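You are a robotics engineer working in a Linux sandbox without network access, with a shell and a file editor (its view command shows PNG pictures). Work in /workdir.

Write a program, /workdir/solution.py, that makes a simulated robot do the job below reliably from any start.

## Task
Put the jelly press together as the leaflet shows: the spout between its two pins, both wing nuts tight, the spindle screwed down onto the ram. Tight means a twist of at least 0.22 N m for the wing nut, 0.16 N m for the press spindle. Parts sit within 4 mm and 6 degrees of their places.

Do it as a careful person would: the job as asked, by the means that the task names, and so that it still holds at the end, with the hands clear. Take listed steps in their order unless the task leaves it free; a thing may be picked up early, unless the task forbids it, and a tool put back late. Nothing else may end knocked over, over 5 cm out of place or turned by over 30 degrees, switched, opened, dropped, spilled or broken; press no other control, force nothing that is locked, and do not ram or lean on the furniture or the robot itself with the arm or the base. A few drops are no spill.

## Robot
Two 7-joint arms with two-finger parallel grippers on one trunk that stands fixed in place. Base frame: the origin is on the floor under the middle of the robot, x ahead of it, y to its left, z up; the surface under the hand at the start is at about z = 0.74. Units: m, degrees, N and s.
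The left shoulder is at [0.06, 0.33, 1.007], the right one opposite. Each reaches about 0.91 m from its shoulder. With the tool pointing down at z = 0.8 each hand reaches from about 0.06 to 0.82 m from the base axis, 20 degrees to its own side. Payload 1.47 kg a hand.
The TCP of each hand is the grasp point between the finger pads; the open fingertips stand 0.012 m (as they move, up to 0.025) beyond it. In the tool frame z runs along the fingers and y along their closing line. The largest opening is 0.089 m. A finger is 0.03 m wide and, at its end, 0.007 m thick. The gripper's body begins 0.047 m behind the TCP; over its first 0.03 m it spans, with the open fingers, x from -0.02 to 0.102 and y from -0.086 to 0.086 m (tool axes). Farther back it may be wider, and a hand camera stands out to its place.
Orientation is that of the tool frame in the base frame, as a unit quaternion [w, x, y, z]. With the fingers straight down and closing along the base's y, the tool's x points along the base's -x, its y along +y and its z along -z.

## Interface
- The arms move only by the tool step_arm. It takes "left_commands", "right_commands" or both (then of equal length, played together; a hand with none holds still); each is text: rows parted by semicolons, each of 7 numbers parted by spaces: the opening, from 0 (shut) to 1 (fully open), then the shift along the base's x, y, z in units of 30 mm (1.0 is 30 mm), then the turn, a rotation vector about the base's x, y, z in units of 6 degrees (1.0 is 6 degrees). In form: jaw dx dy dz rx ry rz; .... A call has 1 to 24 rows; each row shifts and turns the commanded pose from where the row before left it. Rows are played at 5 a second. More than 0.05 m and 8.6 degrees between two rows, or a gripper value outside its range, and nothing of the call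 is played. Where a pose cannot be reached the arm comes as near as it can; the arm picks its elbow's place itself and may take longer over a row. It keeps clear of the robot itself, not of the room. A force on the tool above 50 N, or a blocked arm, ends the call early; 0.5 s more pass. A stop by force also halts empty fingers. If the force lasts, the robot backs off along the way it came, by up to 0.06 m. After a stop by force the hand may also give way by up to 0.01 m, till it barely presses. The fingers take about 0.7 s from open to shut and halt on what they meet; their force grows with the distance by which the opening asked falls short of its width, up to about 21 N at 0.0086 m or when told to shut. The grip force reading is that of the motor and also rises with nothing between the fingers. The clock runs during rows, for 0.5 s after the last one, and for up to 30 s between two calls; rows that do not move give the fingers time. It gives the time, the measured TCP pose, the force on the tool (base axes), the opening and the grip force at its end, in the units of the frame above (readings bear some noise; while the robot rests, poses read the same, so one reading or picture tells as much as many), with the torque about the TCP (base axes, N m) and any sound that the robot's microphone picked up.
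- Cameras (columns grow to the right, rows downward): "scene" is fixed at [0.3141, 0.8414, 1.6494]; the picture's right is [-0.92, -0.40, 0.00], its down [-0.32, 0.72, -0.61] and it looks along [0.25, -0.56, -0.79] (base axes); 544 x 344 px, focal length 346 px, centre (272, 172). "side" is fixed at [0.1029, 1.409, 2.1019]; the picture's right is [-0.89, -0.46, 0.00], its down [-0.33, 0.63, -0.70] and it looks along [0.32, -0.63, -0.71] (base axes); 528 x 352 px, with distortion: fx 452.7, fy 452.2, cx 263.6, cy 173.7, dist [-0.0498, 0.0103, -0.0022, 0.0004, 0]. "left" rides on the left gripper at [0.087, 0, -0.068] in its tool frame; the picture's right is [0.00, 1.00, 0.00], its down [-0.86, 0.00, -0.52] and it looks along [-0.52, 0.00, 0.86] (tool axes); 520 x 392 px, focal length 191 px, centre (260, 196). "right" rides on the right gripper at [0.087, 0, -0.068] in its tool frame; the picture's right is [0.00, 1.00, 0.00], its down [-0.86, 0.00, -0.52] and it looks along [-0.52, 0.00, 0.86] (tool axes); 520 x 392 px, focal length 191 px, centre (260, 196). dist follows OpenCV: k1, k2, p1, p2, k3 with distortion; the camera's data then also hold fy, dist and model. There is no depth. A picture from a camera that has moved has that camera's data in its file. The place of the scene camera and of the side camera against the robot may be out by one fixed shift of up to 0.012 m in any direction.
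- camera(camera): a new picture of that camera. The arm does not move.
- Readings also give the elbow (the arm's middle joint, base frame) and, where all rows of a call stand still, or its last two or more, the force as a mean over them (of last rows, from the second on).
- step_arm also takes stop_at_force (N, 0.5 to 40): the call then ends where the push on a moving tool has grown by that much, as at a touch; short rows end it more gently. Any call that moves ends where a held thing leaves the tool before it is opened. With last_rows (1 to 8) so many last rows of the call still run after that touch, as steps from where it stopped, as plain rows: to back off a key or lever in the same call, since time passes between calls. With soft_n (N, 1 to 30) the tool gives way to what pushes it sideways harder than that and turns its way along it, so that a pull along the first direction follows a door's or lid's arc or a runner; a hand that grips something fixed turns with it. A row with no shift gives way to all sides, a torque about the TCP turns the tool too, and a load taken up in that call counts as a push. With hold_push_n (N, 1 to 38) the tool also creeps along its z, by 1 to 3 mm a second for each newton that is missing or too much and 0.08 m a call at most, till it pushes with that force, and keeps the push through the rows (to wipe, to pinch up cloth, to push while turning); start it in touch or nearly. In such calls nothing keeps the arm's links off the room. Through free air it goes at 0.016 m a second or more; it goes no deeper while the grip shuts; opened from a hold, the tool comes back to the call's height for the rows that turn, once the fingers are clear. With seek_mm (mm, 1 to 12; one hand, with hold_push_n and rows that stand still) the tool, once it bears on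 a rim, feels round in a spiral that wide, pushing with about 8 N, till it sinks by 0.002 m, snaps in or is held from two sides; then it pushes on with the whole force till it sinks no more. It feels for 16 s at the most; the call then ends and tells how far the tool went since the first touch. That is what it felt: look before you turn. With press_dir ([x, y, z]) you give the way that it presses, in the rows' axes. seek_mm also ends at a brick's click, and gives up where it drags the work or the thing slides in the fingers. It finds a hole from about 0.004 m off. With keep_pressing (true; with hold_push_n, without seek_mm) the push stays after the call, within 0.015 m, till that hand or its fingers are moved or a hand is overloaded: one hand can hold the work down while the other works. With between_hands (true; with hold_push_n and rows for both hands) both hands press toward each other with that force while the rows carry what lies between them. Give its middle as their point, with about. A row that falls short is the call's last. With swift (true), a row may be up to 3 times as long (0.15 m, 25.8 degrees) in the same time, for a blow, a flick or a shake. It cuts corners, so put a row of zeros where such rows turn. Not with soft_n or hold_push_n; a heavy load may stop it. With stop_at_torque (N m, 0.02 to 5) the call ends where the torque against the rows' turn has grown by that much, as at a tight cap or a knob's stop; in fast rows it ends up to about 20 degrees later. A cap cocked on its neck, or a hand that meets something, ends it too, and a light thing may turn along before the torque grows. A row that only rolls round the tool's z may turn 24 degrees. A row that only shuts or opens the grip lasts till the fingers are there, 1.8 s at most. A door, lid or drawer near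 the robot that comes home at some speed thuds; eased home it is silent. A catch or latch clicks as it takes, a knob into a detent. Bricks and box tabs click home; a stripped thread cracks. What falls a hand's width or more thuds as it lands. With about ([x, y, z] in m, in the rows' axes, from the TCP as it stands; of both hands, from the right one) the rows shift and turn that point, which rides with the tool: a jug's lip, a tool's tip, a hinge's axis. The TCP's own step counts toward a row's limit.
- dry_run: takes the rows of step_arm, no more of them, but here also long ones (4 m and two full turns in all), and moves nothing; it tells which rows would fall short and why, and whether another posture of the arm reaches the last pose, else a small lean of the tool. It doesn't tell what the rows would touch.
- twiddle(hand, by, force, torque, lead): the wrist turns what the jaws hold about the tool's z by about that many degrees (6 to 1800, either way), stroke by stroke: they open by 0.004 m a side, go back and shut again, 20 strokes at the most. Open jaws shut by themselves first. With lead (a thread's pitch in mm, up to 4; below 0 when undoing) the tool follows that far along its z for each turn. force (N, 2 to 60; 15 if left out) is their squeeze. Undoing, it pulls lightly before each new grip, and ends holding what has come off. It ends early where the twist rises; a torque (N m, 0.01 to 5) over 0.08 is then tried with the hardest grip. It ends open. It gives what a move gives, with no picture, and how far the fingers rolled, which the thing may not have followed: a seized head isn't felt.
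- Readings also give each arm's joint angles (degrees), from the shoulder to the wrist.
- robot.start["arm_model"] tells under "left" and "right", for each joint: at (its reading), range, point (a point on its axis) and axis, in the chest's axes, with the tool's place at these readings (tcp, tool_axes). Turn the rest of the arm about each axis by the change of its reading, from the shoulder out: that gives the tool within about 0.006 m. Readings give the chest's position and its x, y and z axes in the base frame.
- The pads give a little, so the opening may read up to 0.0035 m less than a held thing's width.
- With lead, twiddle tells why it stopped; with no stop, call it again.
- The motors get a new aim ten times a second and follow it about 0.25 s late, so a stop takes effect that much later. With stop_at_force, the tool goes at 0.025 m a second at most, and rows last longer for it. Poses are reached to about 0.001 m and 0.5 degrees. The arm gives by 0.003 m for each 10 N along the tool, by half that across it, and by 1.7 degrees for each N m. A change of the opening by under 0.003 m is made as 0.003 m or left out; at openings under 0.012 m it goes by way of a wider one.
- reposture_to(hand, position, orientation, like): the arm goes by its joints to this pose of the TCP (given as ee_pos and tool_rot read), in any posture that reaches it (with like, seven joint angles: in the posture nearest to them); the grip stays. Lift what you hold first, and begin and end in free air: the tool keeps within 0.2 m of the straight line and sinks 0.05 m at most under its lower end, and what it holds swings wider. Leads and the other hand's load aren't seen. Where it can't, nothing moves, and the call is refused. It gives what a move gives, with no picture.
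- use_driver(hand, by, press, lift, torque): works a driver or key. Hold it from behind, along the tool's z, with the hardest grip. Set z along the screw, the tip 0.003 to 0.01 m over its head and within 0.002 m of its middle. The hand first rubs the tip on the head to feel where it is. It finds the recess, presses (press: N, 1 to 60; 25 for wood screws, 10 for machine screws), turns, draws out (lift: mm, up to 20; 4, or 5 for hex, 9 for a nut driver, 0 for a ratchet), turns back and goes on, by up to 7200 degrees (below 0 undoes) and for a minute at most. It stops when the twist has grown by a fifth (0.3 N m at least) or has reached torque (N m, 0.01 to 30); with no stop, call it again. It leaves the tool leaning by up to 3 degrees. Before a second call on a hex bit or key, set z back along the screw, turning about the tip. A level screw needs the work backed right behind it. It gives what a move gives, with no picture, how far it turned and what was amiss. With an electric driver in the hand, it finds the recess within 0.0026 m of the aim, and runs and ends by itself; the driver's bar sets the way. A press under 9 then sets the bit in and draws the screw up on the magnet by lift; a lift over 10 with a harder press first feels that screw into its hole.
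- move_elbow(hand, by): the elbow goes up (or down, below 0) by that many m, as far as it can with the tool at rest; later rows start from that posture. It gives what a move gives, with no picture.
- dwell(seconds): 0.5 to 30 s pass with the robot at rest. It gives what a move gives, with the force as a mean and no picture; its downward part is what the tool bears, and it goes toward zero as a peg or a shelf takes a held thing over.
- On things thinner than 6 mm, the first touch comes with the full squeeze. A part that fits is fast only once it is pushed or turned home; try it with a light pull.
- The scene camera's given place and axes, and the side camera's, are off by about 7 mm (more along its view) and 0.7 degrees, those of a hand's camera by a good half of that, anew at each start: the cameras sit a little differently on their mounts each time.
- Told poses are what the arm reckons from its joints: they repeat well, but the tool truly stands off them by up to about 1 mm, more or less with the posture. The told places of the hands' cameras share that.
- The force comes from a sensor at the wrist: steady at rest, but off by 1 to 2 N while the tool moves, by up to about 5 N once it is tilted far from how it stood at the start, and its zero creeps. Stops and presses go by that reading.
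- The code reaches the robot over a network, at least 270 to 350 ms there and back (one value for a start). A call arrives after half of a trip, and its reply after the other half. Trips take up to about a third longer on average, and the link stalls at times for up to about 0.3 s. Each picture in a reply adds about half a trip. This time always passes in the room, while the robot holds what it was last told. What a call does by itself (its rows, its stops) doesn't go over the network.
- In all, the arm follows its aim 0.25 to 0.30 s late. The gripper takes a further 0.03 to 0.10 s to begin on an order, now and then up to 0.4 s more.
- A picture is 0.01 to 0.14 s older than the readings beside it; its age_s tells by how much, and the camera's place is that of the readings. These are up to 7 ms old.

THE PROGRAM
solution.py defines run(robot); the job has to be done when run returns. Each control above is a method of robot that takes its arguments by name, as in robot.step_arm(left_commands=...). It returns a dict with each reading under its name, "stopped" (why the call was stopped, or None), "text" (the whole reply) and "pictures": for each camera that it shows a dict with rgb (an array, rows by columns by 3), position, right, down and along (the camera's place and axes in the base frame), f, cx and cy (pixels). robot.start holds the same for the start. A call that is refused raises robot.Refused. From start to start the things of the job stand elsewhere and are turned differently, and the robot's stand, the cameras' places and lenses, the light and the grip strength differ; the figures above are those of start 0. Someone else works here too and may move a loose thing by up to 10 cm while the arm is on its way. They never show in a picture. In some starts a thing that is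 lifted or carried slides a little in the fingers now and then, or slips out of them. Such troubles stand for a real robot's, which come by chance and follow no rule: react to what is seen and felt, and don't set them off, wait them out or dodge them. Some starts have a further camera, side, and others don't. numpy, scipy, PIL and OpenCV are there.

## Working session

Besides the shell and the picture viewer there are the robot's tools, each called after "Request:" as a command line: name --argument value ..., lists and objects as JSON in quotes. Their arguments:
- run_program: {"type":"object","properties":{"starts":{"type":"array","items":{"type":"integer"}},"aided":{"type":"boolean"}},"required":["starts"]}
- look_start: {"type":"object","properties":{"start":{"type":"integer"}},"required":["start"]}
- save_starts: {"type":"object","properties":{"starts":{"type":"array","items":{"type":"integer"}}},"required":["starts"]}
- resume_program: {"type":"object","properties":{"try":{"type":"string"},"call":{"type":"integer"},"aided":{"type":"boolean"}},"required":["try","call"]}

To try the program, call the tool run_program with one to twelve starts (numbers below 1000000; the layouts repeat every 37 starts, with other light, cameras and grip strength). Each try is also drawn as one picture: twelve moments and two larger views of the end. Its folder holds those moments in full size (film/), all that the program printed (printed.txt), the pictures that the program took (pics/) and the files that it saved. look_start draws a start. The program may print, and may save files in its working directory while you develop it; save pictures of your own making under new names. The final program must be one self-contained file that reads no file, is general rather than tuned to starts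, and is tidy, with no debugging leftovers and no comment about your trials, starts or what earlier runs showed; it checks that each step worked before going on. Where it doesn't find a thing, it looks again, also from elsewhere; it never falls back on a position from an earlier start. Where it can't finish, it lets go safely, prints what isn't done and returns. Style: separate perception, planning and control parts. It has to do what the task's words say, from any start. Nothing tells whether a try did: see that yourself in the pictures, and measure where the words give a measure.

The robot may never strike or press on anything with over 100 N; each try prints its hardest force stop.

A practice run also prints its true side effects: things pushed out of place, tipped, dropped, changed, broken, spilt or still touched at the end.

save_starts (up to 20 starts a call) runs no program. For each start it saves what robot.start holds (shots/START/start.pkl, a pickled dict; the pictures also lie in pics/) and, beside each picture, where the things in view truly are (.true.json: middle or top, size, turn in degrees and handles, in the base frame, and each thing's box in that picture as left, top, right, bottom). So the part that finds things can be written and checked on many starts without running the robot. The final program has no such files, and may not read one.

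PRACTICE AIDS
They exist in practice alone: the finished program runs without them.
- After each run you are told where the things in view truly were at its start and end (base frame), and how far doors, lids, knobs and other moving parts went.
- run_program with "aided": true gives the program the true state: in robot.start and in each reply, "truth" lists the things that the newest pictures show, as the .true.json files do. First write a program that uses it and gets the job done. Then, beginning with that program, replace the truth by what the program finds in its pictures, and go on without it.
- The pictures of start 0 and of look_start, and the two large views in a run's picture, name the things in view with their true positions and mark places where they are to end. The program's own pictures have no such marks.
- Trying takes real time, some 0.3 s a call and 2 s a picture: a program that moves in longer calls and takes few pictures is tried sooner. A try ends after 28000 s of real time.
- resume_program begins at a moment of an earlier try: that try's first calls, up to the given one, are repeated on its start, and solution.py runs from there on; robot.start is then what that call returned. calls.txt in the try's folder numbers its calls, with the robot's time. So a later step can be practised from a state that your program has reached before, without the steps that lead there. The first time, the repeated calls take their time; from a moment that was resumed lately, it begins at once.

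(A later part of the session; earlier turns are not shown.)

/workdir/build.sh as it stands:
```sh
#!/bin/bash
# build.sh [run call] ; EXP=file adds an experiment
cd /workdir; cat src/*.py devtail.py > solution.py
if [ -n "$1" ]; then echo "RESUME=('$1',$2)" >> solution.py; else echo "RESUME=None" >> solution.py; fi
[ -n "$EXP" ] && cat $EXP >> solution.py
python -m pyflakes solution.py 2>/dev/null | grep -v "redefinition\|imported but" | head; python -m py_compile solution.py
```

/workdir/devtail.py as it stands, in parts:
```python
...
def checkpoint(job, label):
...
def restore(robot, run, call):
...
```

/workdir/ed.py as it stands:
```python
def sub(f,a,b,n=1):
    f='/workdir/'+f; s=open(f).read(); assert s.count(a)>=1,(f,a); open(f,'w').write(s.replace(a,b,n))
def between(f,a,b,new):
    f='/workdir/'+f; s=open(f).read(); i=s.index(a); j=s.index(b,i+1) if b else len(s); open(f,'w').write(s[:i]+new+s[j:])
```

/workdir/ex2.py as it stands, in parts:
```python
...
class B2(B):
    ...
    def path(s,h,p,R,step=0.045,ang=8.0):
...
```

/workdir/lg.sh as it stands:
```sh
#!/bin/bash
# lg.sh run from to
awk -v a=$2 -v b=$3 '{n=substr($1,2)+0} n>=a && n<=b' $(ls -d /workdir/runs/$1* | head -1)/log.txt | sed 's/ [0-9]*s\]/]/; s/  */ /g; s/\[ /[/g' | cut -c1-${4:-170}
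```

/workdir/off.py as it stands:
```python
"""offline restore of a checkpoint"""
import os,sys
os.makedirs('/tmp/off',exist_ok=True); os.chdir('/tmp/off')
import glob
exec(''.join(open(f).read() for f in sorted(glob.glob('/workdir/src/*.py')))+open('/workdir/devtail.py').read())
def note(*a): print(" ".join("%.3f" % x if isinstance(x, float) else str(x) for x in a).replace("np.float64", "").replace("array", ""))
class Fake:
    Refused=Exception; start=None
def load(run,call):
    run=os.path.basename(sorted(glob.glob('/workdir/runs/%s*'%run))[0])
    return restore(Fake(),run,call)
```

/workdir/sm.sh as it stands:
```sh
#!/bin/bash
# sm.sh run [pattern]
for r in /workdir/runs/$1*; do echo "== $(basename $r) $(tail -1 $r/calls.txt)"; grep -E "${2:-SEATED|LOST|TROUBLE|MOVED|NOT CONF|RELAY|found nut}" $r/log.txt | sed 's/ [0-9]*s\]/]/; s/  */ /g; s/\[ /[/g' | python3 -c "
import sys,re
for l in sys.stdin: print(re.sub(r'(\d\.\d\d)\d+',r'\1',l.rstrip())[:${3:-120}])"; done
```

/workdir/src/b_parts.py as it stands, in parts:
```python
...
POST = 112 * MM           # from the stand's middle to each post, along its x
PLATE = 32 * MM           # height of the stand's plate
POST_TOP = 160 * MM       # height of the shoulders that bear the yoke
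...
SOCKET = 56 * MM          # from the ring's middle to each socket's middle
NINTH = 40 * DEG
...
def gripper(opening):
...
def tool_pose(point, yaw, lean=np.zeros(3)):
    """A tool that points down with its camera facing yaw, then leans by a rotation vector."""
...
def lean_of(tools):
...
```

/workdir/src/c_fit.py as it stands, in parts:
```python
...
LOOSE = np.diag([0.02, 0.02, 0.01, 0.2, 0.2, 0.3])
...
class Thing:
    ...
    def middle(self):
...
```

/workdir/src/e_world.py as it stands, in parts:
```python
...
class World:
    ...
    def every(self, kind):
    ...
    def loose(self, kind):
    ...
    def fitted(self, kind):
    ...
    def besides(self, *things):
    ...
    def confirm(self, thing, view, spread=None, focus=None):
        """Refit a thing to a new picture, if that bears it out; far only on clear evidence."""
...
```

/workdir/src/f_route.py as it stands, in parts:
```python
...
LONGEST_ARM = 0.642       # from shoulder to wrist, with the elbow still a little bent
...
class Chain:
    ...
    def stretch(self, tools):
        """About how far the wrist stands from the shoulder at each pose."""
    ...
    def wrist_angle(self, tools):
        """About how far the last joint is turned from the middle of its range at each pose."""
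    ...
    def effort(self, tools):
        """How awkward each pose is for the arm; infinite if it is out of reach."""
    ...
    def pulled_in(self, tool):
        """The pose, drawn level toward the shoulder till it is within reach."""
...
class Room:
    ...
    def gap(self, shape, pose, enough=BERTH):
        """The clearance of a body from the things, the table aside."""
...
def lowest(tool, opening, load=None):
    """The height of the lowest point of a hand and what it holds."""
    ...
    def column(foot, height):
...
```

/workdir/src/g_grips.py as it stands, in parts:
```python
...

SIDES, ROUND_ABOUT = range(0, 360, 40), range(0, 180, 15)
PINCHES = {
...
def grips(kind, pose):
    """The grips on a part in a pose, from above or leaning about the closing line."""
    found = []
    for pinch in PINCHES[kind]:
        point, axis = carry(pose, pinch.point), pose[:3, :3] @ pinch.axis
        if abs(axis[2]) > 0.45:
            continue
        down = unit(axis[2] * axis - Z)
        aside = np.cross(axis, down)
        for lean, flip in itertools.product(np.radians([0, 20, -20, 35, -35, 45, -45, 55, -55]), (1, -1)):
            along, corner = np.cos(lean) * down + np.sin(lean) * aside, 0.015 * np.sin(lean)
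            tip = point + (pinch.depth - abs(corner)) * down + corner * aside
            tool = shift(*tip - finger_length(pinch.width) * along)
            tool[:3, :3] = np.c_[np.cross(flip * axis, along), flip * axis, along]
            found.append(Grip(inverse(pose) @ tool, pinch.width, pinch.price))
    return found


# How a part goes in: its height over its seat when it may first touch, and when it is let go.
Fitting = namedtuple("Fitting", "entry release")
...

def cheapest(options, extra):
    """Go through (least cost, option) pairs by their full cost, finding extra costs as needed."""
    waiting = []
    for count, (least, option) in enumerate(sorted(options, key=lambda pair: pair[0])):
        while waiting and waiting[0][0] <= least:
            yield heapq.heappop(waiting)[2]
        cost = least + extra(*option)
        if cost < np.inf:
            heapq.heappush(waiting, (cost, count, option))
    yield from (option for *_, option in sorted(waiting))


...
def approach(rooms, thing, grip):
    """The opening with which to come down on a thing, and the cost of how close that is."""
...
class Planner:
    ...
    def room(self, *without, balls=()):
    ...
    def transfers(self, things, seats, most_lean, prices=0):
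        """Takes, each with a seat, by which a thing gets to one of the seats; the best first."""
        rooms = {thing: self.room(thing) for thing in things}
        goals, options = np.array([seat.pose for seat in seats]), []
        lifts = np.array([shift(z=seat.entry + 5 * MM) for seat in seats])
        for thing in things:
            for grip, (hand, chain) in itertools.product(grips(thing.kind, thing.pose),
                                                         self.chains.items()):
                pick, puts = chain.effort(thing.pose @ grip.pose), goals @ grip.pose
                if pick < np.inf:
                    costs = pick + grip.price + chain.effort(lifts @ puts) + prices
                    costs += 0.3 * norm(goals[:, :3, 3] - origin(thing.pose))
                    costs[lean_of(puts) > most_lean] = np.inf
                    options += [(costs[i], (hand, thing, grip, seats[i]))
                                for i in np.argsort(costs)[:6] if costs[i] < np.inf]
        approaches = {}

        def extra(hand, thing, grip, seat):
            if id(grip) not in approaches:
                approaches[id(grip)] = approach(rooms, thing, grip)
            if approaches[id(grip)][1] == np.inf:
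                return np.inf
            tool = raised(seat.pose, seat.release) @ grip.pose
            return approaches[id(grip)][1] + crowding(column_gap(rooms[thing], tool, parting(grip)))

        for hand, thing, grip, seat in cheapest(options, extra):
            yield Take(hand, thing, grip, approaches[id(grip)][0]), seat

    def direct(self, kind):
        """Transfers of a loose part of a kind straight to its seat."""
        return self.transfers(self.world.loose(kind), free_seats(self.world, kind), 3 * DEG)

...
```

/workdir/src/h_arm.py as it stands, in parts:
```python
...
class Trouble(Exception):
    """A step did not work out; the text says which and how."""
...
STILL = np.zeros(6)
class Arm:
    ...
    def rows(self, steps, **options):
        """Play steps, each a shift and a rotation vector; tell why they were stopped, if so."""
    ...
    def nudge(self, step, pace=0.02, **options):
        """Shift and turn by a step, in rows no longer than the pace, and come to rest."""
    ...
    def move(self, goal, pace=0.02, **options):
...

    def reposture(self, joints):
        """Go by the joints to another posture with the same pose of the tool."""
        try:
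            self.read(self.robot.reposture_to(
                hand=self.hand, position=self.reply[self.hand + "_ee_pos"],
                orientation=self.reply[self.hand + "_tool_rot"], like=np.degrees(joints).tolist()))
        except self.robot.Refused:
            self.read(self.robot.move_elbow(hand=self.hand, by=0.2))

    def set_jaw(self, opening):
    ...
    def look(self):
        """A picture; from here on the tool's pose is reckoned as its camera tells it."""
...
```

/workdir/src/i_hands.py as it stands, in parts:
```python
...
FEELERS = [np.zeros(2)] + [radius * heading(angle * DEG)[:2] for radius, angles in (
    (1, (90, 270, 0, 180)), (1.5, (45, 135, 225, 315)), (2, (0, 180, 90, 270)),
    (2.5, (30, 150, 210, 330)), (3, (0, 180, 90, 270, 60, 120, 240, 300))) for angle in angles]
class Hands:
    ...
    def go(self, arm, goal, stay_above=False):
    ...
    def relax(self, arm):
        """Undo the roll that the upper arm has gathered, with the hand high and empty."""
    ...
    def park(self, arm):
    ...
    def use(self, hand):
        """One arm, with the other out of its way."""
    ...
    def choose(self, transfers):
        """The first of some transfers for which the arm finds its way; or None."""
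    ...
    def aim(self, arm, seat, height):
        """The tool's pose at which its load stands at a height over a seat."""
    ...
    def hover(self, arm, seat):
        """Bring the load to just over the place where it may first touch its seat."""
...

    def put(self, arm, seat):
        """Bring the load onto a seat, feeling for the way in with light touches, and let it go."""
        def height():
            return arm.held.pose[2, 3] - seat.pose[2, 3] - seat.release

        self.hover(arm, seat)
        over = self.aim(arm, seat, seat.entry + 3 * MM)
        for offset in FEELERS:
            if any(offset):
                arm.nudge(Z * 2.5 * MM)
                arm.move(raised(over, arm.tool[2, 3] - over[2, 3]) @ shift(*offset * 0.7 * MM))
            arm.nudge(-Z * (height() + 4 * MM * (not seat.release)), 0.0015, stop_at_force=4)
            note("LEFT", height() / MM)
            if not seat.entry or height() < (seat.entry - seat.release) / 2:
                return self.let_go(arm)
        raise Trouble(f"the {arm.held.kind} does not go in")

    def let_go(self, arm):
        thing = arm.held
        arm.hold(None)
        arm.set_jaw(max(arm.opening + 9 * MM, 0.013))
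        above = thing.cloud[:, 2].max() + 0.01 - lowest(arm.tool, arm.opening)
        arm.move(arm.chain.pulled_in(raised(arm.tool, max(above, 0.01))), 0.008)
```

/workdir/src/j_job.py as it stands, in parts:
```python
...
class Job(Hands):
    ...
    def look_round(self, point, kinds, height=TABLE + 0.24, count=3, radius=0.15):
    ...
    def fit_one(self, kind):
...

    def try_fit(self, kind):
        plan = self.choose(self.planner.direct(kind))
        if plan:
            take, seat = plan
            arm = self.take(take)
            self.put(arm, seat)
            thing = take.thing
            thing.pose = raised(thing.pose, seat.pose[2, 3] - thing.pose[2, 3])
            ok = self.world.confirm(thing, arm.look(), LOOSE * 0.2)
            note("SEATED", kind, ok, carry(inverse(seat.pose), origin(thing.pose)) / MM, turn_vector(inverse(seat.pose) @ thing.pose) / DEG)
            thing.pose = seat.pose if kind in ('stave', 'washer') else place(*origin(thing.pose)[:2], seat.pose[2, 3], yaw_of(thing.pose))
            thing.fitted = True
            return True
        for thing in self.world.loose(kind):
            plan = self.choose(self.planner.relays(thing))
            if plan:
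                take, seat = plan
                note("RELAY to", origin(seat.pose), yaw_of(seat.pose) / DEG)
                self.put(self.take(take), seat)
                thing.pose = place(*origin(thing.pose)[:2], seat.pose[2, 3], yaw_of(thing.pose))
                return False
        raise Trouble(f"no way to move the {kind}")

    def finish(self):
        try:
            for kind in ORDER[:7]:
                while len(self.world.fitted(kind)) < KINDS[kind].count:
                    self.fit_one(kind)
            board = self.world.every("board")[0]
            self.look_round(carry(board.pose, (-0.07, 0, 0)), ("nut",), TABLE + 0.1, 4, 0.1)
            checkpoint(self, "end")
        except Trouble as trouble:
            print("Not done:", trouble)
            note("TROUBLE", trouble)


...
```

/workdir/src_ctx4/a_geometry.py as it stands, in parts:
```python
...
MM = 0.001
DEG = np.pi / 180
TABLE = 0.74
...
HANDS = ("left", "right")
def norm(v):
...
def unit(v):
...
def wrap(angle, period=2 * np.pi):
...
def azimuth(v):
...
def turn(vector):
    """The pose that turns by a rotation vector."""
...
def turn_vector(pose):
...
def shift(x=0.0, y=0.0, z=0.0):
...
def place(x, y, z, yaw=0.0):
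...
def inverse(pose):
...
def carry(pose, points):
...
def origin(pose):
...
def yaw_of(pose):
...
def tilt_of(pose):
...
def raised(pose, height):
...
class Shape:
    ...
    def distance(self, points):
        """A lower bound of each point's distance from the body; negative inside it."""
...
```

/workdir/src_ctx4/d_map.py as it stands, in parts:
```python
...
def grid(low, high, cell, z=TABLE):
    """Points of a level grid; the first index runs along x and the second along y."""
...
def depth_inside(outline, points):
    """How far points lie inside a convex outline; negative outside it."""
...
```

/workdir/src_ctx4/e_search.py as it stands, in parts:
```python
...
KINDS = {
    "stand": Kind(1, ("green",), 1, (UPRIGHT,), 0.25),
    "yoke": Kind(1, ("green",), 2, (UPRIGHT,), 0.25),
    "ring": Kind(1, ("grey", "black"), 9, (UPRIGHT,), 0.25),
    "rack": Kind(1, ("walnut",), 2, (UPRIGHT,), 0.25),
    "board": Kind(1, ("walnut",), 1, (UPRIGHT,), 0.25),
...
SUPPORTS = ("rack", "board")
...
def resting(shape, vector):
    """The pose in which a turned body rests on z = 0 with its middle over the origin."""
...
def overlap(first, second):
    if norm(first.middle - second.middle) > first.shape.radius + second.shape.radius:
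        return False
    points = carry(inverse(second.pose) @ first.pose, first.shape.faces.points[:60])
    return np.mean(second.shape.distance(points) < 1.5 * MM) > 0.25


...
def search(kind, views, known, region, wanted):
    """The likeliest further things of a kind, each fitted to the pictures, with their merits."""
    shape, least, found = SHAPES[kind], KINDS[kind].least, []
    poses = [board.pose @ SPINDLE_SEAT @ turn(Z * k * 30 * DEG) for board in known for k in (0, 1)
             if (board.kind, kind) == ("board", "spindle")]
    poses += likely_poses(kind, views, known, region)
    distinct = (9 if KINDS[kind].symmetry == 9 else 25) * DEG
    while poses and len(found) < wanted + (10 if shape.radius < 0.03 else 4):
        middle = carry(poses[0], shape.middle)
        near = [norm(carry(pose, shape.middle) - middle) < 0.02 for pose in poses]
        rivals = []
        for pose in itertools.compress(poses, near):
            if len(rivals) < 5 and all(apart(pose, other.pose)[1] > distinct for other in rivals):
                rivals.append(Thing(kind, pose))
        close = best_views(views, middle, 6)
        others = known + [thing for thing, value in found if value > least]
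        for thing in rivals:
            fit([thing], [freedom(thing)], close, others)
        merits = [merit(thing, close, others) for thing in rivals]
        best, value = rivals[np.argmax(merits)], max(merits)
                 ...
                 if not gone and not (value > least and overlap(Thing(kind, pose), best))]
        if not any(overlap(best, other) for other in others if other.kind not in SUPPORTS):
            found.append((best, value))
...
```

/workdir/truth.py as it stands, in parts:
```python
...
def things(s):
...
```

Request:
resume_program --try "025_start42" --call 554

```text
start 42: the program ran to its end; ended at 1242 s after 10 calls; force stops 0; side effects: none; picture: runs/029_start42/film.png
truly, at the start (base frame, m): jelly press stand middle [0.565, 0.25, 0.835], turned -87.0 degrees; juice pan middle [0.435, 0.605, 0.75], turned 12.0 degrees; socket ring middle [0.656, 0.484, 0.749], turned -86.0 degrees; oak stave middle [0.333, 0.143, 0.787], turned 83.0 degrees; oak stave middle [0.333, 0.03, 0.787], turned -86.0 degrees; oak stave middle [0.334, 0.091, 0.787], turned -90.0 degrees; oak stave middle [0.37, -0.234, 0.787], turned -29.0 degrees; oak stave middle [0.336, -0.127, 0.787], turned 173.0 degrees; oak stave middle [0.716, 0.155, 0.787], turned 168.0 degrees; oak stave middle [0.544, -0.298, 0.787], turned -98.0 degrees; oak stave middle [0.389, 0.113, 0.787], turned -137.0 degrees; oak stave middle [0.732, 0.317, 0.787], turned 89.0 degrees; basket hoop middle [0.652, 0.02, 0.748], turned -3.0 degrees; wooden ram middle [0.814, 0.627, 0.788], turned -61.0 degrees; press yoke middle [0.382, 0.297, 0.751], turned -91.0 degrees; thick washer middle [0.501, -0.15, 0.758], turned -90.0 degrees
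truly, at the end (base frame, m): jelly press stand middle [0.566, 0.238, 0.835], turned -87.0 degrees; juice pan middle [0.551, 0.236, 0.782], turned -87.0 degrees; socket ring middle [0.565, 0.238, 0.785], turned 73.0 degrees; oak stave middle [0.592, 0.287, 0.827], turned 153.0 degrees; oak stave middle [0.522, 0.271, 0.827], turned -127.0 degrees; oak stave middle [0.525, 0.2, 0.827], turned -47.0 degrees; oak stave middle [0.618, 0.258, 0.828], turned -67.0 degrees; oak stave middle [0.618, 0.221, 0.828], turned -108.0 degrees; oak stave middle [0.559, 0.183, 0.828], turned -7.0 degrees; oak stave middle [0.51, 0.235, 0.827], turned 93.0 degrees; oak stave middle [0.554, 0.292, 0.827], turned 13.0 degrees; oak stave middle [0.596, 0.191, 0.828], turned 33.0 degrees; basket hoop middle [0.563, 0.241, 0.865], turned -7.0 degrees; wooden ram middle [0.564, 0.237, 0.842], turned 123.0 degrees; press yoke middle [0.566, 0.238, 0.911], turned 93.0 degrees; thick washer middle [0.571, 0.126, 0.918], turned -179.0 degrees
```

```bash
cd /workdir && ./lg.sh 029_start42 477 730 700 | sed 's/the force on the tool.*//; s/{[^}]*}//' | cut -c1-250
```

```text
[555] . l 7x[0. -10. 0. 0. 0. 0.]  p [570.5 138.1 958.7] F [-4.5, 13.1, 3.9] T [0.12, 0.27, -0.07] w4.1 g26 
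[556] . l 7x[0. -10. 0. 0. 0. 0.]  p [570.8 134.9 958.1] F [-7.3, 21.7, 4.9] T [0.43, 0.2, -0.03] w4.1 g26 
[557] . l 7x[0. -10. 0. 0. 0. 0.]  p [571.6 126.3 956.4] F [-5.4, 22.7, 2.4] T [0.76, 0.0, 0.08] w4.1 g26 
[558] . l 7x[0. -10. 0. 0. 0. 0.]  p [572.5 117.4 954.4] F [-3.9, 23.2, 0.0] T [0.74, 0.03, 0.04] w4.1 g26 
[559] . l 7x[0. -10. 0. 0. 0. 0.]  p [572.9 107.9 952.3] F [-2.0, 23.9, 0.1] T [0.75, 0.05, 0.04] w4.3 g26 
[560] . l 7x[0. -10. 0. 0. 0. 0.]  p [573.5 99.7 949.8] F [-0.9, 24.4, -0.5] T [0.67, 0.11, 0.03] w4.8 g26 
[561] . l 7x[0. -10. 0. 0. 0. 0.]  p [574. 90.9 947.2] F [0.4, 25.4, -4.3] T [0.59, 0.19, 0.02] w4.8 g26 
[562] . l 7x[0. -10. 0. 0. 0. 0.]  p [573.5 79.3 947.3] F [-0.7, 23.8, -3.0] T [0.36, 0.34, 0.08] w4.8 g26 
[563] . l 3x[0. 0. 0. 0. 0. 0.] p [570.4 58.2 958.8] F [0.5, 0.0, -0.1] T [0.0, 0.07, -0.01] w30.0 g0 
[564] . l 4x[0. 0. 40. 0. 0. 0.] p [570.6 58.5 998. ] F [0.5, 0.1, 0.0] T [-0.01, 0.05, -0.01] w30.0 g0 
```

```bash
cd /workdir && export OMP_NUM_THREADS=1 && cat truth.py && cat > t17.py <<'EOF'
from off import *
sys.path.insert(0,'/workdir'); os.chdir('/workdir')
from truth import things
job=load('022_start42',477)
def need(p):
    best=99,''
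    for h,c in job.chains.items():
        out=unit((p-c.shoulder)*(1,1,0))
        for l in range(0,50):
            tool=tool_pose(p,0,np.cross(-Z,out)*l*DEG)@shift(z=-0.02)
            if c.stretch(tool)<LONGEST_ARM-0.003: best=min(best,(l,h[0])); break
    return '%2d%s'%best
for s in range(37):
    T=things(s); st=[t for t in (T.values() if isinstance(T,dict) else T) if 'stand' in str(t)][0]
    c=np.array(st['centre']); yaw=st.get('turn',st.get('yaw'))*DEG
    P=place(c[0],c[1],TABLE,yaw)
    far=max((carry(P,(0.056*np.cos(a),0.056*np.sin(a),0.125)) for a in np.arange(0,6.3,.3)),key=lambda p:min(norm(p-k.shoulder) for k in job.chains.values()))
    print(s,c[:2],round(yaw/DEG),'studs',need(carry(P,(POST,0,0.207))),need(carry(P,(-POST,0,0.207))),'spindle',need(carry(P,(0,0,0.25))),'stave',need(far))
EOF
python t17.py | grep -v " 0.  *0. spindle  0. stave  0."
```

```text
import json,glob
def things(s):
    out={}
    for f in sorted(glob.glob(f'/workdir/shots/{s}/pics/*.true.json')):
        for t in json.load(open(f))['things']:
            out[(t['name'],tuple(t['centre']))]=t
    return list(out.values())
if __name__=='__main__':
    import collections,os
    by=collections.defaultdict(list)
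    for s in range(37):
        if not os.path.exists(f'shots/{s}'): continue
        for t in things(s): by[t['name']].append((s,t))
    for n,l in by.items():
        print('==',n,len(l))
        for s,t in l:
            if n=='oak stave' and t['tilt']==0 and abs(t['centre'][2]-l[0][1]['centre'][2])<0.03: continue
            print(s,{k:v for k,v in t.items() if k not in('name','box')})
0 [0.703 0.205] -10 studs 18l  0l spindle  0l stave  2l
17 [0.648 0.144] 179 studs  0l  9l spindle  0l stave  0l
19 [0.627 0.21 ] -176 studs  0l  2l spindle  0l stave  0l
21 [0.618 0.171] -173 studs  0l  1l spindle  0l stave  0l
23 [0.665 0.1  ] -90 studs  1r  0l spindle  0l stave  1l
26 [0.649 0.271] -173 studs  0l  5l spindle  0l stave  0l
27 [0.694 0.143] -96 studs  2l  0l spindle  0l stave  3l
```

```bash
cd /workdir && cp -r src src_ctx5 && python - <<'EOF'
from ed import *
between('src/g_grips.py','# How a part goes in','def cheapest','''# How a part goes in: on what it sits, and where; its height over its seat when it may first
# touch, and when it is let go; how far it is turned so that its thread takes.
Fitting = namedtuple("Fitting", "base spots entry release twist", defaults=(0, 0))
FITTINGS = {
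    "pan": Fitting("stand", [place(0, 0, PLATE, -90 * DEG)], 11 * MM),
    "ring": Fitting("pan", [shift(z=4 * MM)], 8 * MM),
    "stave": Fitting("ring", [turn(Z * NINTH * k) @ place(SOCKET, 0, 4 * MM, 90 * DEG)
                              for k in range(9)], 14 * MM),
    "hoop": Fitting("ring", [shift(z=81.5 * MM)], 18 * MM, 10.5 * MM),
    "ram": Fitting("ring", [shift(z=18 * MM)], 81.3 * MM),
    "yoke": Fitting("stand", [shift(z=POST_TOP)], 30 * MM),
    "washer": Fitting("stand", [shift(x, 0, POST_TOP + 16 * MM) for x in (POST, -POST)],
                      14 * MM, 3 * MM),
    "nut": Fitting("washer", [shift(z=11 * MM)], 3 * MM, twist=45 * DEG),
    "spindle": Fitting("yoke", [shift(z=19 * MM)], 3 * MM, twist=45 * DEG),
}

# How a threaded part is driven home: its pitch and its most turns; the height on it at which the
# fingertips work and their opening as they drive and as they go back; the angle of a stroke, and
# how much of it is play; the twist, in N m, that it is given.
Thread = namedtuple("Thread", "pitch turns height drive back stroke play twist")
THREADS = {
    "nut": Thread(1.25 * MM, 8, 8 * MM, 23 * MM, 55 * MM, 190 * DEG, 10 * DEG, 0.42),
    "spindle": Thread(3 * MM, 14, 61 * MM, 0, 60 * MM, 240 * DEG, 0, 0.32),
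}


class Seat(namedtuple("Seat", "base local entry release twist", defaults=(0, 0, 0))):
    """A place for a part, in the frame of the thing that takes it, or on the table."""

    @property
    def pose(self):
        return self.base.pose @ self.local if self.base else self.local


def free_seats(world, kind):
    """The next place for a part of a kind, in each of the turns that it may have there."""
    (stand,), (base, spots, *fitting) = world.every("stand"), FITTINGS[kind]
    seats = [Seat(thing, spot, *fitting) for thing in world.every(base) for spot in spots]
    seats = [seat for seat in seats if all(
        norm((origin(seat.pose) - origin(other.pose))[:2]) > 0.015 for other in world.fitted(kind))]
    seat = max(seats, key=lambda seat: abs(origin(inverse(stand.pose) @ seat.pose)[0]))
    turns = 24 if seat.twist else KINDS[kind].symmetry or 12
    return [seat._replace(local=seat.local @ turn(Z * 2 * np.pi * k / turns)) for k in range(turns)]


def driving_pose(chain, point, yaw):
    """The tool's pose with its fingertips round a point, leaning no more than the reach asks."""
    outward = np.cross(-Z, unit((point - chain.shoulder) * (1, 1, 0)))
    for lean in np.arange(0, 25) * DEG:
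        tool = tool_pose(point + 0.008 * Z, yaw, outward * lean) @ shift(z=-0.017)
        if chain.stretch(tool) < LONGEST_ARM - 2 * MM:
            return tool
    return None


''')
sub('src/g_grips.py','''        lifts = np.array([shift(z=seat.entry + 5 * MM) for seat in seats])
''','''        lifted = shift(z=seats[0].entry + 5 * MM) @ goals
        twisted_on = goals @ turn(-Z * seats[0].twist)
''')
sub('src/g_grips.py','''                    costs = pick + grip.price + chain.effort(lifts @ puts) + prices
''','''                    costs = chain.effort(lifted @ grip.pose)
                    if seats[0].twist:
                        costs = np.maximum(costs, chain.effort(twisted_on @ grip.pose))
                    costs += pick + grip.price + prices
''')
between('src/g_grips.py','    def direct(self',None,'''    def direct(self, kind, most_lean):
        """Transfers of a loose part of a kind straight to its seat."""
        things = [thing for thing in self.world.loose(kind)
                  if kind == "spindle" or tilt_of(thing.pose) < 30 * DEG]
        return self.transfers(things, free_seats(self.world, kind), most_lean)

    def relays(self, thing, most_lean):
        """Transfers of a part to a place on the table from which it can be taken to its seat."""
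        kind, rest = thing.kind, resting(thing.shape, KINDS[thing.kind].rests[0])
        finals = np.array([seat.pose for seat in free_seats(self.world, kind)])
        places, prices = self.free_places(thing)
        onward = np.full(len(places), np.inf)
        for grip, chain in itertools.product(grips(kind, rest), self.chains.values()):
            final = chain.effort(finals @ grip.pose).min()
            if lean_of(grip.pose) < most_lean and final < np.inf:
                onward = np.minimum(onward, chain.effort(places @ rest @ grip.pose) + final)
        places, prices = (column[onward < np.inf] for column in (places, prices + onward))
        tilts = np.radians((0, 12, -12, 24, -24) if kind == "nut" else (0,))
        rests = [resting(thing.shape, X * tilt) if tilt else rest for tilt in tilts]
        seats = [Seat(None, pose @ rest) for pose in places for rest in rests]
        prices = (prices[:, None] + 1.5 * abs(tilts)).ravel()
        return self.transfers([thing], seats, np.pi, prices) if seats else []

    def free_places(self, thing):
        """Poses on the table with room for a part, and the cost of how crowded each is."""
        outline = self.world.outline
        cells = grid(outline.min(0), outline.max(0), 0.025).reshape(-1, 3)
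        rest = resting(thing.shape, KINDS[thing.kind].rests[0])
        extent = norm(carry(rest, thing.shape.corners)[:, :2]).max()
        points = np.vstack([other.cloud for other in self.world.besides(thing)])
        gaps = cKDTree(points[:, :2]).query(cells[:, :2])[0] - extent
        edge = depth_inside(outline, cells) - extent
        reach = np.max([norm(cells - chain.shoulder) for chain in self.chains.values()], 0)
        prices = 8 * np.maximum(0.07 - gaps, 0) + 8 * np.maximum(0.07 - edge, 0)
        usable = np.flatnonzero((gaps > 0.015) & (edge > 0.02) & (reach < 1.15))
        angles = np.arange(0, 360, 20) * DEG
        places = [place(*cells[i], angle) for i in usable for angle in angles]
        return np.reshape(places, (-1, 4, 4)), np.repeat(prices[usable], len(angles))
''')
sub('src/g_grips.py','np.radians([0, 20, -20, 35, -35, 45, -45, 55, -55])','LEANS')
sub('src/g_grips.py','SIDES, ROUND_ABOUT =','LEANS = np.radians([0, 10, -10, 20, -20, 35, -35, 45, -45, 55, -55])\nSIDES, ROUND_ABOUT =')
sub('src/h_arm.py','    def reposture(self','''    def roll(self, angle, pace=22 * DEG, **options):
        """Turn about the tool's own axis; above 0 is the way in which a screw goes in."""
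        count = int(np.ceil(abs(angle) / pace))
        return self.rows([np.r_[0, 0, 0, self.tool[:3, 2] * angle / count]] * count + [STILL] * 3,
                         **options)

    def reposture(self''')
between('src/i_hands.py','    def put(self','    def let_go','''    def put(self, arm, seat):
        """Bring the load onto a seat and let it go."""
        self.hover(arm, seat)
        if not (self.start_thread if seat.twist else self.feel_in)(arm, seat):
            raise Trouble(f"the {arm.held.kind} does not go in")
        self.let_go(arm)

    def feel_in(self, arm, seat):
        """Lower the load, feeling for the way in with light touches; tell whether it went in."""
        def height():
            return arm.held.pose[2, 3] - seat.pose[2, 3] - seat.release

        over = self.aim(arm, seat, seat.entry + 3 * MM)
        for offset in FEELERS:
            if any(offset):
                arm.nudge(Z * 2.5 * MM)
                arm.move(raised(over, arm.tool[2, 3] - over[2, 3]) @ shift(*offset * 0.7 * MM))
            arm.nudge(-Z * (height() + 4 * MM * (not seat.release)), 0.0015, stop_at_force=4)
            note("LEFT", height() / MM)
            if not seat.entry or height() < (seat.entry - seat.release) / 2:
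                return True
        return False

    def start_thread(self, arm, seat):
        """Set the load on its thread and turn it; tell whether it then stands a light pull."""
        down = (-Z).tolist()
        for _ in range(3):
            arm.nudge(-Z * 14 * MM, 0.001, stop_at_force=3)
            note("LEFT", (arm.held.pose[2, 3] - seat.pose[2, 3]) / MM)
            if arm.held.pose[2, 3] > seat.pose[2, 3]:
                arm.rows([STILL] * 3, hold_push_n=6, seek_mm=4, press_dir=down)
            arm.nudge(np.r_[0, 0, 0, -Z * seat.twist], hold_push_n=4, press_dir=down,
                      about=(origin(arm.held.pose) - origin(arm.tool)).tolist())
            height = arm.tool[2, 3]
            arm.nudge(Z * 6 * MM, 0.001, stop_at_force=7)
            if arm.tool[2, 3] < height + 1.5 * MM:
                return True
            self.hover(arm, seat)
        return False

    def tighten(self, thing):
        """Turn a threaded part, stroke by stroke, till it takes its twist; tell whether it did."""
        thread = THREADS[thing.kind]

        def stance(chain, wrist):
            point = carry(thing.pose, thread.height * Z)
            return driving_pose(chain, point, azimuth(point - chain.shoulder) + np.pi + wrist)

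        arm = self.use(min(HANDS, key=lambda hand: norm(thing.middle - self.chains[hand].shoulder)))
        wrist = yaw_of(thing.pose) - azimuth(thing.middle - arm.chain.shoulder)
        wrist = wrap(wrist - 30 * DEG, np.pi) + 30 * DEG
        if stance(arm.chain, wrist) is None:
            raise Trouble(f"the {thing.kind} is out of reach")
        self.relax(arm)
        arm.jaw = thread.back
        self.go(arm, raised(stance(arm.chain, wrist), 0.022))
        for _ in range(round(thread.turns * 2 * np.pi / (thread.stroke - thread.play))):
            if arm.move(stance(arm.chain, wrist), 0.005, stop_at_force=8):
                break
            arm.set_jaw(thread.drive)
            tight = self.stroke(arm, -thread.stroke / 2, thread.twist)
            turned = wrist - arm.chain.wrist_angle(arm.tool) - thread.play
            thing.pose = thing.pose @ place(0, 0, -thread.pitch * turned / (2 * np.pi), -turned)
            arm.set_jaw(thread.back)
            if tight:
                break
            wrist = thread.stroke / 2
            arm.roll(-thread.stroke)
        arm.move(arm.chain.pulled_in(raised(arm.tool, 0.035)), 0.008)
        return tight

    def stroke(self, arm, end, twist):
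        """Roll on to a wrist angle, slowly where it gets stiff; tell whether the twist is reached."""
        stiff = False
        while (left := arm.chain.wrist_angle(arm.tool) - end) > 2 * DEG:
            if stiff:
                arm.roll(4 * DEG, 2 * DEG)
                stiff = arm.torque[2] > 0.07
                note("twist", arm.torque[2], arm.opening / MM)
            else:
                stiff = arm.roll(left, 12 * DEG, stop_at_torque=0.12)
            if arm.torque[2] > twist:
                return True
        return False

''')
between('src/j_job.py','    def try_fit','    def finish','''    def try_fit(self, kind):
        for most_lean in np.radians([58] if kind == "spindle" else [3, 22]):
            plan = self.choose(self.planner.direct(kind, most_lean))
            if plan:
                take, seat = plan
                arm = self.take(take)
                self.put(arm, seat)
                thing = take.thing
                thing.pose = raised(thing.pose, seat.pose[2, 3] - thing.pose[2, 3])
                if seat.twist:
                    thing.pose = place(*origin(thing.pose), yaw_of(thing.pose))
                    thing.fitted = True
                    checkpoint(self, "started")
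                    note("TIGHT", self.tighten(thing), thing.pose[2, 3])
                    return True
                ok = self.world.confirm(thing, arm.look(), LOOSE * 0.2)
                note("SEATED", kind, ok, carry(inverse(seat.pose), origin(thing.pose)) / MM, turn_vector(inverse(seat.pose) @ thing.pose) / DEG)
                thing.pose = seat.pose if kind in ('stave', 'washer') else place(*origin(thing.pose)[:2], seat.pose[2, 3], yaw_of(thing.pose))
                thing.fitted = True
                return True
            for thing in self.world.loose(kind):
                plan = self.choose(self.planner.relays(thing, most_lean))
                if plan:
                    take, seat = plan
                    note("RELAY to", origin(seat.pose), yaw_of(seat.pose) / DEG, tilt_of(seat.pose) / DEG)
                    self.put(self.take(take), seat)
                    thing.pose = (place(*thing.middle[:2], TABLE, yaw_of(thing.pose))
                                  @ resting(thing.shape, KINDS[kind].rests[0]))
                    return False
        raise Trouble(f"no way to move the {kind}")

''')
EOF
grep -n "def wrist_angle" -A8 src/f_route.py; cat > t16.py <<'EOF'
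from off import *
job=load('022_start42',477); c=job.chains['left']
for w in (-90,0,60):
    p=np.array([.6,.2,.95]); t=driving_pose(c,p,azimuth(p-c.shoulder)+np.pi+w*DEG); print(w,c.wrist_angle(t)/DEG,origin(t))
    p=np.array([.81,.19,.935]); t=driving_pose(c,p,azimuth(p-c.shoulder)+np.pi+w*DEG); print(w,c.wrist_angle(t)/DEG,origin(t),lean_of(t)/DEG)
EOF
python t16.py
```

```text
70:    def wrist_angle(self, tools):
71-        """About how far the last joint is turned from the middle of its range at each pose."""
72-        side, axis = tools[..., :3, 0], tools[..., :3, 2]
73-        level = side + (axis - Z) * side[..., 2:] / (1.0001 - axis[..., 2:])
74-        out = tools[..., :3, 3] - self.shoulder
75-        return wrap(np.arctan2(level[..., 1], level[..., 0]) - np.arctan2(out[..., 1], out[..., 0]))
76-
77-    def effort(self, tools):
78-        """How awkward each pose is for the arm; infinite if it is out of reach."""
-90 -90.00000000000001 [0.6   0.2   0.975]
-90 -90.00000000000001 [0.805 0.191 0.959] 15.999999999999993
0 0.0 [0.6   0.2   0.975]
0 0.0 [0.805 0.191 0.959] 15.999999999999993
60 59.99999999999998 [0.6   0.2   0.975]
60 60.00004900116403 [0.805 0.191 0.959] 15.999999999999993
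```

```bash
cd /workdir && python - <<'EOF'
from ed import *
sub('src/e_search.py','''    return np.mean(second.shape.distance(points) < 1.5 * MM) > 0.25
''','''    near = -0.5 * MM if second.kind in SUPPORTS else 1.5 * MM
    return np.mean(second.shape.distance(points) < near) > 0.25
''')
sub('src/e_search.py','if not any(overlap(best, other) for other in others if other.kind not in SUPPORTS):','if not any(overlap(best, other) for other in others):')
EOF
cat > e4.py <<'EOF'

def experiment(robot):
    job = restore(robot, "022_start42", 477)
    w = job.world
    w.things = [t for t in w.things if t.kind != "nut"]
    board = w.every("board")[0]
    job.look_round(carry(board.pose, (-0.07, 0, 0)), ("nut",), TABLE + 0.1, 4, 0.1)
    for kind in ("nut", "nut", "spindle"):
        job.fit_one(kind)
    for arm in job.arms.values(): job.park(arm)
EOF
EXP=e4.py ./build.sh
```

```text
(no output)
```

Request:
resume_program --try "022_start42" --call 477

```text
start 42: the program crashed; ended at 1298 s after 114 calls; force stops 0; side effects: none; picture: runs/030_start42/film.png
truly, at the start (base frame, m): jelly press stand middle [0.565, 0.25, 0.835], turned -87.0 degrees; juice pan middle [0.435, 0.605, 0.75], turned 12.0 degrees; socket ring middle [0.656, 0.484, 0.749], turned -86.0 degrees; oak stave middle [0.333, 0.143, 0.787], turned 83.0 degrees; oak stave middle [0.333, 0.03, 0.787], turned -86.0 degrees; oak stave middle [0.334, 0.091, 0.787], turned -90.0 degrees; oak stave middle [0.37, -0.234, 0.787], turned -29.0 degrees; oak stave middle [0.336, -0.127, 0.787], turned 173.0 degrees; oak stave middle [0.716, 0.155, 0.787], turned 168.0 degrees; oak stave middle [0.544, -0.298, 0.787], turned -98.0 degrees; oak stave middle [0.389, 0.113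, 0.787], turned -137.0 degrees; oak stave middle [0.732, 0.317, 0.787], turned 89.0 degrees; basket hoop middle [0.652, 0.02, 0.748], turned -3.0 degrees; wooden ram middle [0.814, 0.627, 0.788], turned -61.0 degrees; press yoke middle [0.382, 0.297, 0.751], turned -91.0 degrees; thick washer middle [0.501, -0.15, 0.758], turned -90.0 degrees
truly, at the end (base frame, m): jelly press stand middle [0.565, 0.25, 0.835], turned -87.0 degrees; juice pan middle [0.551, 0.249, 0.782], turned -87.0 degrees; socket ring middle [0.564, 0.251, 0.785], turned 73.0 degrees; oak stave middle [0.591, 0.299, 0.828], turned 153.0 degrees; oak stave middle [0.521, 0.284, 0.827], turned -127.0 degrees; oak stave middle [0.524, 0.212, 0.827], turned -47.0 degrees; oak stave middle [0.617, 0.272, 0.827], turned -67.0 degrees; oak stave middle [0.619, 0.234, 0.827], turned -107.0 degrees; oak stave middle [0.559, 0.195, 0.827], turned -7.0 degrees; oak stave middle [0.51, 0.247, 0.827], turned 93.0 degrees; oak stave middle [0.553, 0.305, 0.827], turned 13.0 degrees; oak stave middle [0.596, 0.203, 0.827], turned 33.0 degrees; basket hoop middle [0.566, 0.252, 0.865], turned -7.0 degrees; wooden ram middle [0.565, 0.25, 0.842], turned 122.0 degrees; press yoke middle [0.565, 0.251, 0.911], turned 93.0 degrees; thick washer middle [0.57, 0.138, 0.918], turned -176.0 degrees
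Traceback (most recent call last):
  File "solution.py", line 2162, in run
    if "experiment" in globals(): return experiment(robot)
                                         ~~~~~~~~~~^^^^^^^
  File "solution.py", line 2175, in experiment
    job.fit_one(kind)
    ~~~~~~~~~~~^^^^^^
  File "solution.py", line 2032, in fit_one
    if self.try_fit(kind):
       ~~~~~~~~~~~~^^^^^^
  File "solution.py", line 2069, in try_fit
    raise Trouble(f"no way to move the {kind}")
<run_path>.Trouble: no way to move the nut
```

```bash
cd /workdir && ./sm.sh 030 "found nut|TAKE|RELAY|LEFT|TIGHT|twist|LOST|off |CHECK|no route|confirm nut" 150; cat runs/030*/printed.txt | tail
```

```text
== 030_start42 591 1297.5 s step_arm
[488] found nut [((0.71), ([0.45 , -0.15 , 0.75]), 0), ((0.53), ([0.34, -0.16, 0.74]), 98), ((0.51), ([0.38, -0.04, 0.75]), 98)]
[488] CHECKPOINT nut
[488] TAKE left nut [0.45 -0.15 0.75] lean 0.00 width 0.00 opening 0.02
[490] confirm nut 0.72 [-0.30 0.01 -0. ] 0.72 [-0.40 0.12 -0.18] [0. 0. 0.55]
[492] confirm nut 0.65 [-0.04 0.22 0. ] 0.65 [-0.28 0.36 -0.03] [0. 0. 0.58]
[500] off [0.89 -0.16 31.15] [0.20 0.16 -0.22]
[503] off [0.38 -0.35 22.97] [-0.26 -0.05 0.26]
[506] off [-0.17 1.01 7.14] [0.36 -0.24 -0.24]
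[508] LEFT -0.05
[512] CHECKPOINT started
[577] twist -0.01 22.80
[579] twist -0.01 22.40
[581] twist 0.07 22.80
[583] twist 0.02 22.40
[585] twist 0.00 23.20
[587] twist 0.03 23.20
[589] twist 0.76 25.20
[591] TIGHT True 0.91
[591] CHECKPOINT nut
                                         ~~~~~~~~~~^^^^^^^
  File "solution.py", line 2175, in experiment
    job.fit_one(kind)
    ~~~~~~~~~~~^^^^^^
  File "solution.py", line 2032, in fit_one
    if self.try_fit(kind):
       ~~~~~~~~~~~~^^^^^^
  File "solution.py", line 2069, in try_fit
    raise Trouble(f"no way to move the {kind}")
<run_path>.Trouble: no way to move the nut
```

```bash
cd /workdir && ./lg.sh 030 506 522 200 | sed 's/the force on.*//; s/{[^}]*}//' ; echo; ./lg.sh 030 568 592 200 | sed 's/the force on.*//; s/{[^}]*}//; s/the torque.*//'
```

```text
[506] inhand nut 0.550 0.520 [0. 0. 0.] [-0. -0. 0.] 
[506] confirm washer 0.600 [0.066 0.149 -0. ] 0.590 [0.098 0.188 0.001] [0. 0. 0.873]
[506] off [-0.171 1.015 7.146] [0.365 -0.246 -0.245]
[507] . l 3x[-0.8 -0.4 -0.1 0.2 0.4 0.2]  p [559.8 362.4 971.8] F [0.5, 0.1, -0.2] T [-0.01, 0.06, 0.0] w4.1 g26 
[508] . l 16x[0. 0. -14. 0. 0. 0.]  p [559.2 361.7 964.6] F [-1.4, -1.6, 0.5] T [-0.01, 0.07, 0.0] w4.1 g26 stopped in row 8 (left hand): 
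[508] LEFT -0.054
[509] . l 14x[0. 0. 0. 0. 0. -45.]  p [558.9 361.8 964.4] F [-3.9, 
[510] . l 8x[0. 0. 6. 0. 0. 0.]  p [558.8 361.8 964.5] F [-1.3, -0.9, -1.8] T [0.01, 0.1, 0.0] w4.1 g26 stopped in row 7 (left hand): 
[511] . l 3x[0. 0. 0. 0. 0. 0.] p [558.8 361.8 964.4] F [0.4, 0.2, 0.2] T [-0.01, 0.06, -0.01] w12.7 g0 
[512] . l 5x[0. 0. 19.6 0. 0. 0. ] p [558.5 362.2 983.9] F [0.6, 0.0, 0.1] T [0.02, 0.07, -0.01] w12.7 g0 
[512] CHECKPOINT started
[513] . l 4x[0.2 -0.3 -2.1 -0.3 0.1 0.4] p [559.1 361.4 981.7] F [0.3, 0.2, 0.1] T [-0.03, 0.04, 0.0] w55.2 g0 
[514] . l 7x[-0.4 0.5 -21.9 -0.1 -0.4 0. ]  p [558.3 362.4 959.6] F [0.3, 0.0, 0.0] T [0.02, 0.03, 0.0] w55.2 g0 
[515] . l 3x[0. 0. 0. 0. 0. 0.] p [558.3 362.4 959.7] F [0.3, 0.0, 0.0] T [0.01, 0.03, 0.01] w23.2 g0 
[516] . l 15x[0. 0. 0. 1. -0.2 -139.4]  p [559.1 362.7 960.3] F [0.8, 0.1, 0.0] T [0.02, 0.09, 0.01] w23.7 g1 
[517] . l 3x[0. 0. 0. 0. 0. 0.] p [559.1 362.7 960.3] F [0.6, -0.1, 0.1] T [0.02, 0.09, 0.0] w55.2 g0 
[518] . l 12x[0. 0. 0. -1.1 0.6 190. ] p [558.7 362.1 959.4] F [0.4, 0.0, 0.1] T [0.0, 0.05, -0.01] w55.2 g0 
[519] . l 3x[-0. -0.2 -0.1 -0. 0.2 0.1]  p [558.7 362.1 959.4] F [0.5, 0.0, 0.2] T [0.01, 0.05, -0.01] w55.2 g0 
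[520] . l 3x[0. 0. 0. 0. 0. 0.] p [558.8 362.1 959.4] F [0.4, 0.0, 0.3] T [0.01, 0.04, 0.0] w23.2 g0 
[521] . l 19x[0. 0. 0. -0.7 -0.9 -189.8]  p [558.4 362.3 959.3] F [1.9, 0.7, -0.3] T [0.06, -0.01, 0.04] w23.7 g1 
[522] . l 3x[0. 0. 0. 0. 0. 0.] p [558.4 362.3 959.3] F [0.2, 0.0, 0.1] T [0.01, 0.01, 0.01] w54.7 g0 

[568] . l 12x[0. 0. 0. -0.8 1.4 190. ] p [558.5 362.5 953.3] F [0.3, -0.2, 0.0] T [0.03, 0.03, -0.01] w54.7 g0 
[569] . l 3x[0.2 -0.6 -0.2 0.5 0.2 0.5]  p [559.2 361.6 953.1] F [0.3, 0.2, 0.2] T [-0.01, 0.03, -0.02] w54.7 g0 
[570] . l 3x[0. 0. 0. 0. 0. 0.] p [559.2 361.6 953.1] F [0.3, 0.1, 0.2] T [0.0, 0.03, -0.02] w22.8 g0 
[571] . l 19x[0. 0. 0. -0.5 -0. -190.1]  p [559.4 361.8 953. ] F [0.9, 0.6, 0.1] T [0.01, 0.02, 0.01] w22.8 g0 
[572] . l 3x[0. 0. 0. 0. 0. 0.] p [558.9 361.2 953. ] F [0.3, 0.2, 0.3] T [-0.02, 0.03, -0.01] w54.7 g0 
[573] . l 12x[0. 0. 0. 0.5 -0.5 190. ] p [559.3 361.4 953.7] F [0.4, -0.1, 0.2] T [0.02, 0.04, -0.01] w54.7 g0 
[574] . l 3x[-0.6 0.5 -1.3 -0.3 -0.2 0.1]  p [557.8 361.8 952.4] F [0.3, 0.1, 0.3] T [0.0, 0.03, 0.0] w54.7 g0 
[575] . l 3x[0. 0. 0. 0. 0. 0.] p [557.8 361.9 952.4] F [0.3, 0.1, 0.3] T [-0.01, 0.03, 0.0] w22.8 g0 
[576] . l 19x[0. 0. 0. -0.6 1. -189.9]  p [559. 363. 952.3] F [0.6, 0.0, 0.2] T [0.01, 0.06, 0.0] w22.8 g0 stopped in row 6 (left hand): 
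[577] . l 5x[0. 0. 0. 0. 0. -4.] p [559.1 362.9 952.4] F [0.4, 0.1, 0.1] T [-0.01, 0.05, -0.01] w22.8 g0 
[577] twist -0.010 22.800
[578] . l 15x[0. 0. 0. 0.5 0.9 -141.8]  p [559.4 362.8 952.3] F [0.8, -0.8, 0.3] T [-0.01, 0.03, 0.25] w16.8 g9 stopped in row 3 (left hand): 
[579] . l 5x[0. 0. 0. 0. 0. -4.] p [559.2 362.9 952.3] F [0.3, 0.0, 0.3] T [0.02, 0.04, -0.01] w22.4 g0 
[579] twist -0.010 22.400
[580] . l 14x[0. 0. 0. 0.6 0.8 -130.5]  p [559.4 362.8 952.3] F [0.4, -0.3, -0.1] T [0.03, 0.06, 0.12] w19.6 g4 stopped in row 3 (left hand): 
[581] . l 5x[0. 0. 0. 0. 0. -4.] p [559.4 362.8 952.3] F [0.3, 0.3, 0.0] T [-0.01, 0.03, 0.07] w22.8 g3 
[581] twist 0.070 22.800
[582] . l 13x[0. 0. 0. 0.6 0.6 -119.1]  p [559.5 363. 952.3] F [0.4, 0.4, 0.0] T [-0.06, 0.05, -0.01] w22.0 g0 stopped in row 2 (left hand): 
[583] . l 5x[0. 0. 0. 0. 0. -4.] p [559.5 362.8 952.3] F [0.1, 0.7, 0.2] T [-0.01, 0.05, 0.02] w22.4 g0 
[583] twist 0.020 22.400
[584] . l 13x[0. 0. 0. 0.6 0.6 -113.6]  p [559. 362.1 952.3] F [0.4, 0.2, 0.2] T [-0.03, 0.06, -0.02] w23.2 g0 stopped in row 2 (left hand): 
[585] . l 5x[0. 0. 0. 0. 0. -4.] p [559.2 362.8 952.5] F [0.6, -0.1, 0.1] T [-0.01, 0.04, 0.0] w23.2 g0 
[585] twist 0.000 23.200
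[586] . l 12x[0. 0. 0. 0.6 0.3 -107. ]  p [559.4 362.7 952.3] F [-1.3, -0.1, 1.6] T [0.05, 0.15, 0.19] w20.0 g5 stopped in row 2 (left hand): 
[587] . l 5x[0. 0. 0. 0. -0. -4.] p [559.7 362.9 952.5] F [1.4, -0.6, 0.0] T [0.0, 0.02, 0.03] w23.2 g1 
[587] twist 0.030 23.200
[588] . l 12x[0. 0. 0. 0.8 0.5 -99.5]  p [561.4 364.5 952.3] F [5.3, 1.0, 0.2] T [-0.02, -0.02, 0.21] w23.2 g4 stopped in row 2 (left hand): 
[589] . l 5x[0. 0. 0. 0.1 0. -4. ] p [561.1 364.1 952.3] F [3.1, -0.3, 0.6] T [-0.27, 0.2, 0.76] w25.2 g17 
[589] twist 0.760 25.200
[590] . l 3x[0. 0. 0. 0. 0. 0.] p [560.1 363.2 952.4] F [0.4, 0.0, 0.1] T [-0.01, 0.05, -0.01] w55.2 g0 
[591] . l 7x[0. 0. 35. 0. 0. 0.] p [559.9 363.1 987.5] F [0.2, 0.0, 0.1] T [0.0, 0.04, -0.01] w55.2 g0 
[591] TIGHT True 0.919
[591] CHECKPOINT nut
```

```bash
cd /workdir && for r in runs/01[1-9]* runs/02[01]*; do [ -f $r/log.txt ] && echo $r $(grep -o "w1[12]\.[0-9] g[0-9]*" $r/log.txt | awk '{print $2}' | sort | uniq -c | sort -rn | head -2 | tr '\n' ' '); done; export OMP_NUM_THREADS=1; cat > t16.py <<'EOF'
from off import *
job=load('030_start42',591); w=job.world
nut=w.loose('nut')[0]; print(nut.pose); rooms={nut:job.planner.room(nut)}
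for g in grips('nut',nut.pose):
    tool=nut.pose@g.pose
    print(round(g.width/MM),round(lean_of(tool)/DEG),round(lean_of(g.pose)/DEG),[float(c.effort(tool).round(2)) for c in job.chains.values()],approach(rooms,nut,g), round((lowest(tool,0.052)-TABLE)/MM,1), round(rooms[nut].gap(gripper(0.052),tool)/MM,1))
EOF
python t16.py
```

```text
runs/011_start117
runs/011_start142
runs/012_start117
runs/013_start117
runs/014_start117
runs/015_start117
runs/016_start117
runs/017_start117
runs/018_start117 27 g28 5 g27
runs/019_start117
runs/020_start38
runs/020_start39
runs/020_start41
runs/020_start42
runs/021_start38 45 g28 5 g27
runs/021_start42 61 g28 4 g27
runs/021_start44 60 g28 4 g27
runs/021_start46 92 g28 12 g27
[[-0.952  0.224 -0.21   0.35 ]
 [-0.17   0.186  0.968 -0.172]
 [ 0.256  0.957 -0.139  0.748]
 [ 0.     0.     0.     1.   ]]
44 15 98 [0.26, 0.26] (0.0664, inf) -3.6 -5.1
44 15 98 [inf, 0.26] (0.0664, inf) -3.6 -5.1
44 18 88 [0.31, 0.31] (0.0664, inf) -3.6 -3.3
44 18 88 [inf, 0.31] (0.0664, inf) -3.6 -3.3
44 18 108 [0.31, 0.31] (0.0664, inf) -3.6 -3.6
44 18 108 [inf, 0.31] (0.0664, inf) -3.6 -3.6
44 25 78 [0.43, 0.43] (0.0664, inf) -3.7 -3.1
44 25 78 [inf, 0.43] (0.0664, inf) -3.7 -3.1
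44 25 118 [0.43, 0.43] (0.0664, inf) -3.7 -3.7
44 25 118 [inf, 0.43] (0.0664, inf) -3.7 -3.7
44 38 63 [0.66, 0.66] (0.0664, inf) -3.8 -2.3
44 38 63 [inf, 0.66] (0.0664, inf) -3.8 -2.3
44 38 133 [inf, 0.66] (0.0664, inf) -3.8 -3.3
44 38 133 [inf, 0.66] (0.0664, inf) -3.8 -3.3
44 47 53 [0.82, 0.82] (0.0664, inf) -3.9 -3.6
44 47 53 [inf, 0.82] (0.0664, inf) -6.1 -3.6
44 47 143 [inf, 0.82] (0.0664, inf) -6.1 -3.3
44 47 143 [inf, 0.82] (0.0664, inf) -3.9 -3.3
44 56 43 [0.98, 0.98] (0.0664, inf) -4.1 -5.0
44 56 43 [inf, 0.98] (0.0664, inf) -27.6 -5.0
44 56 153 [inf, 0.98] (0.0664, inf) -27.6 -3.9
44 56 153 [inf, 0.98] (0.0664, inf) -4.1 -3.9
```

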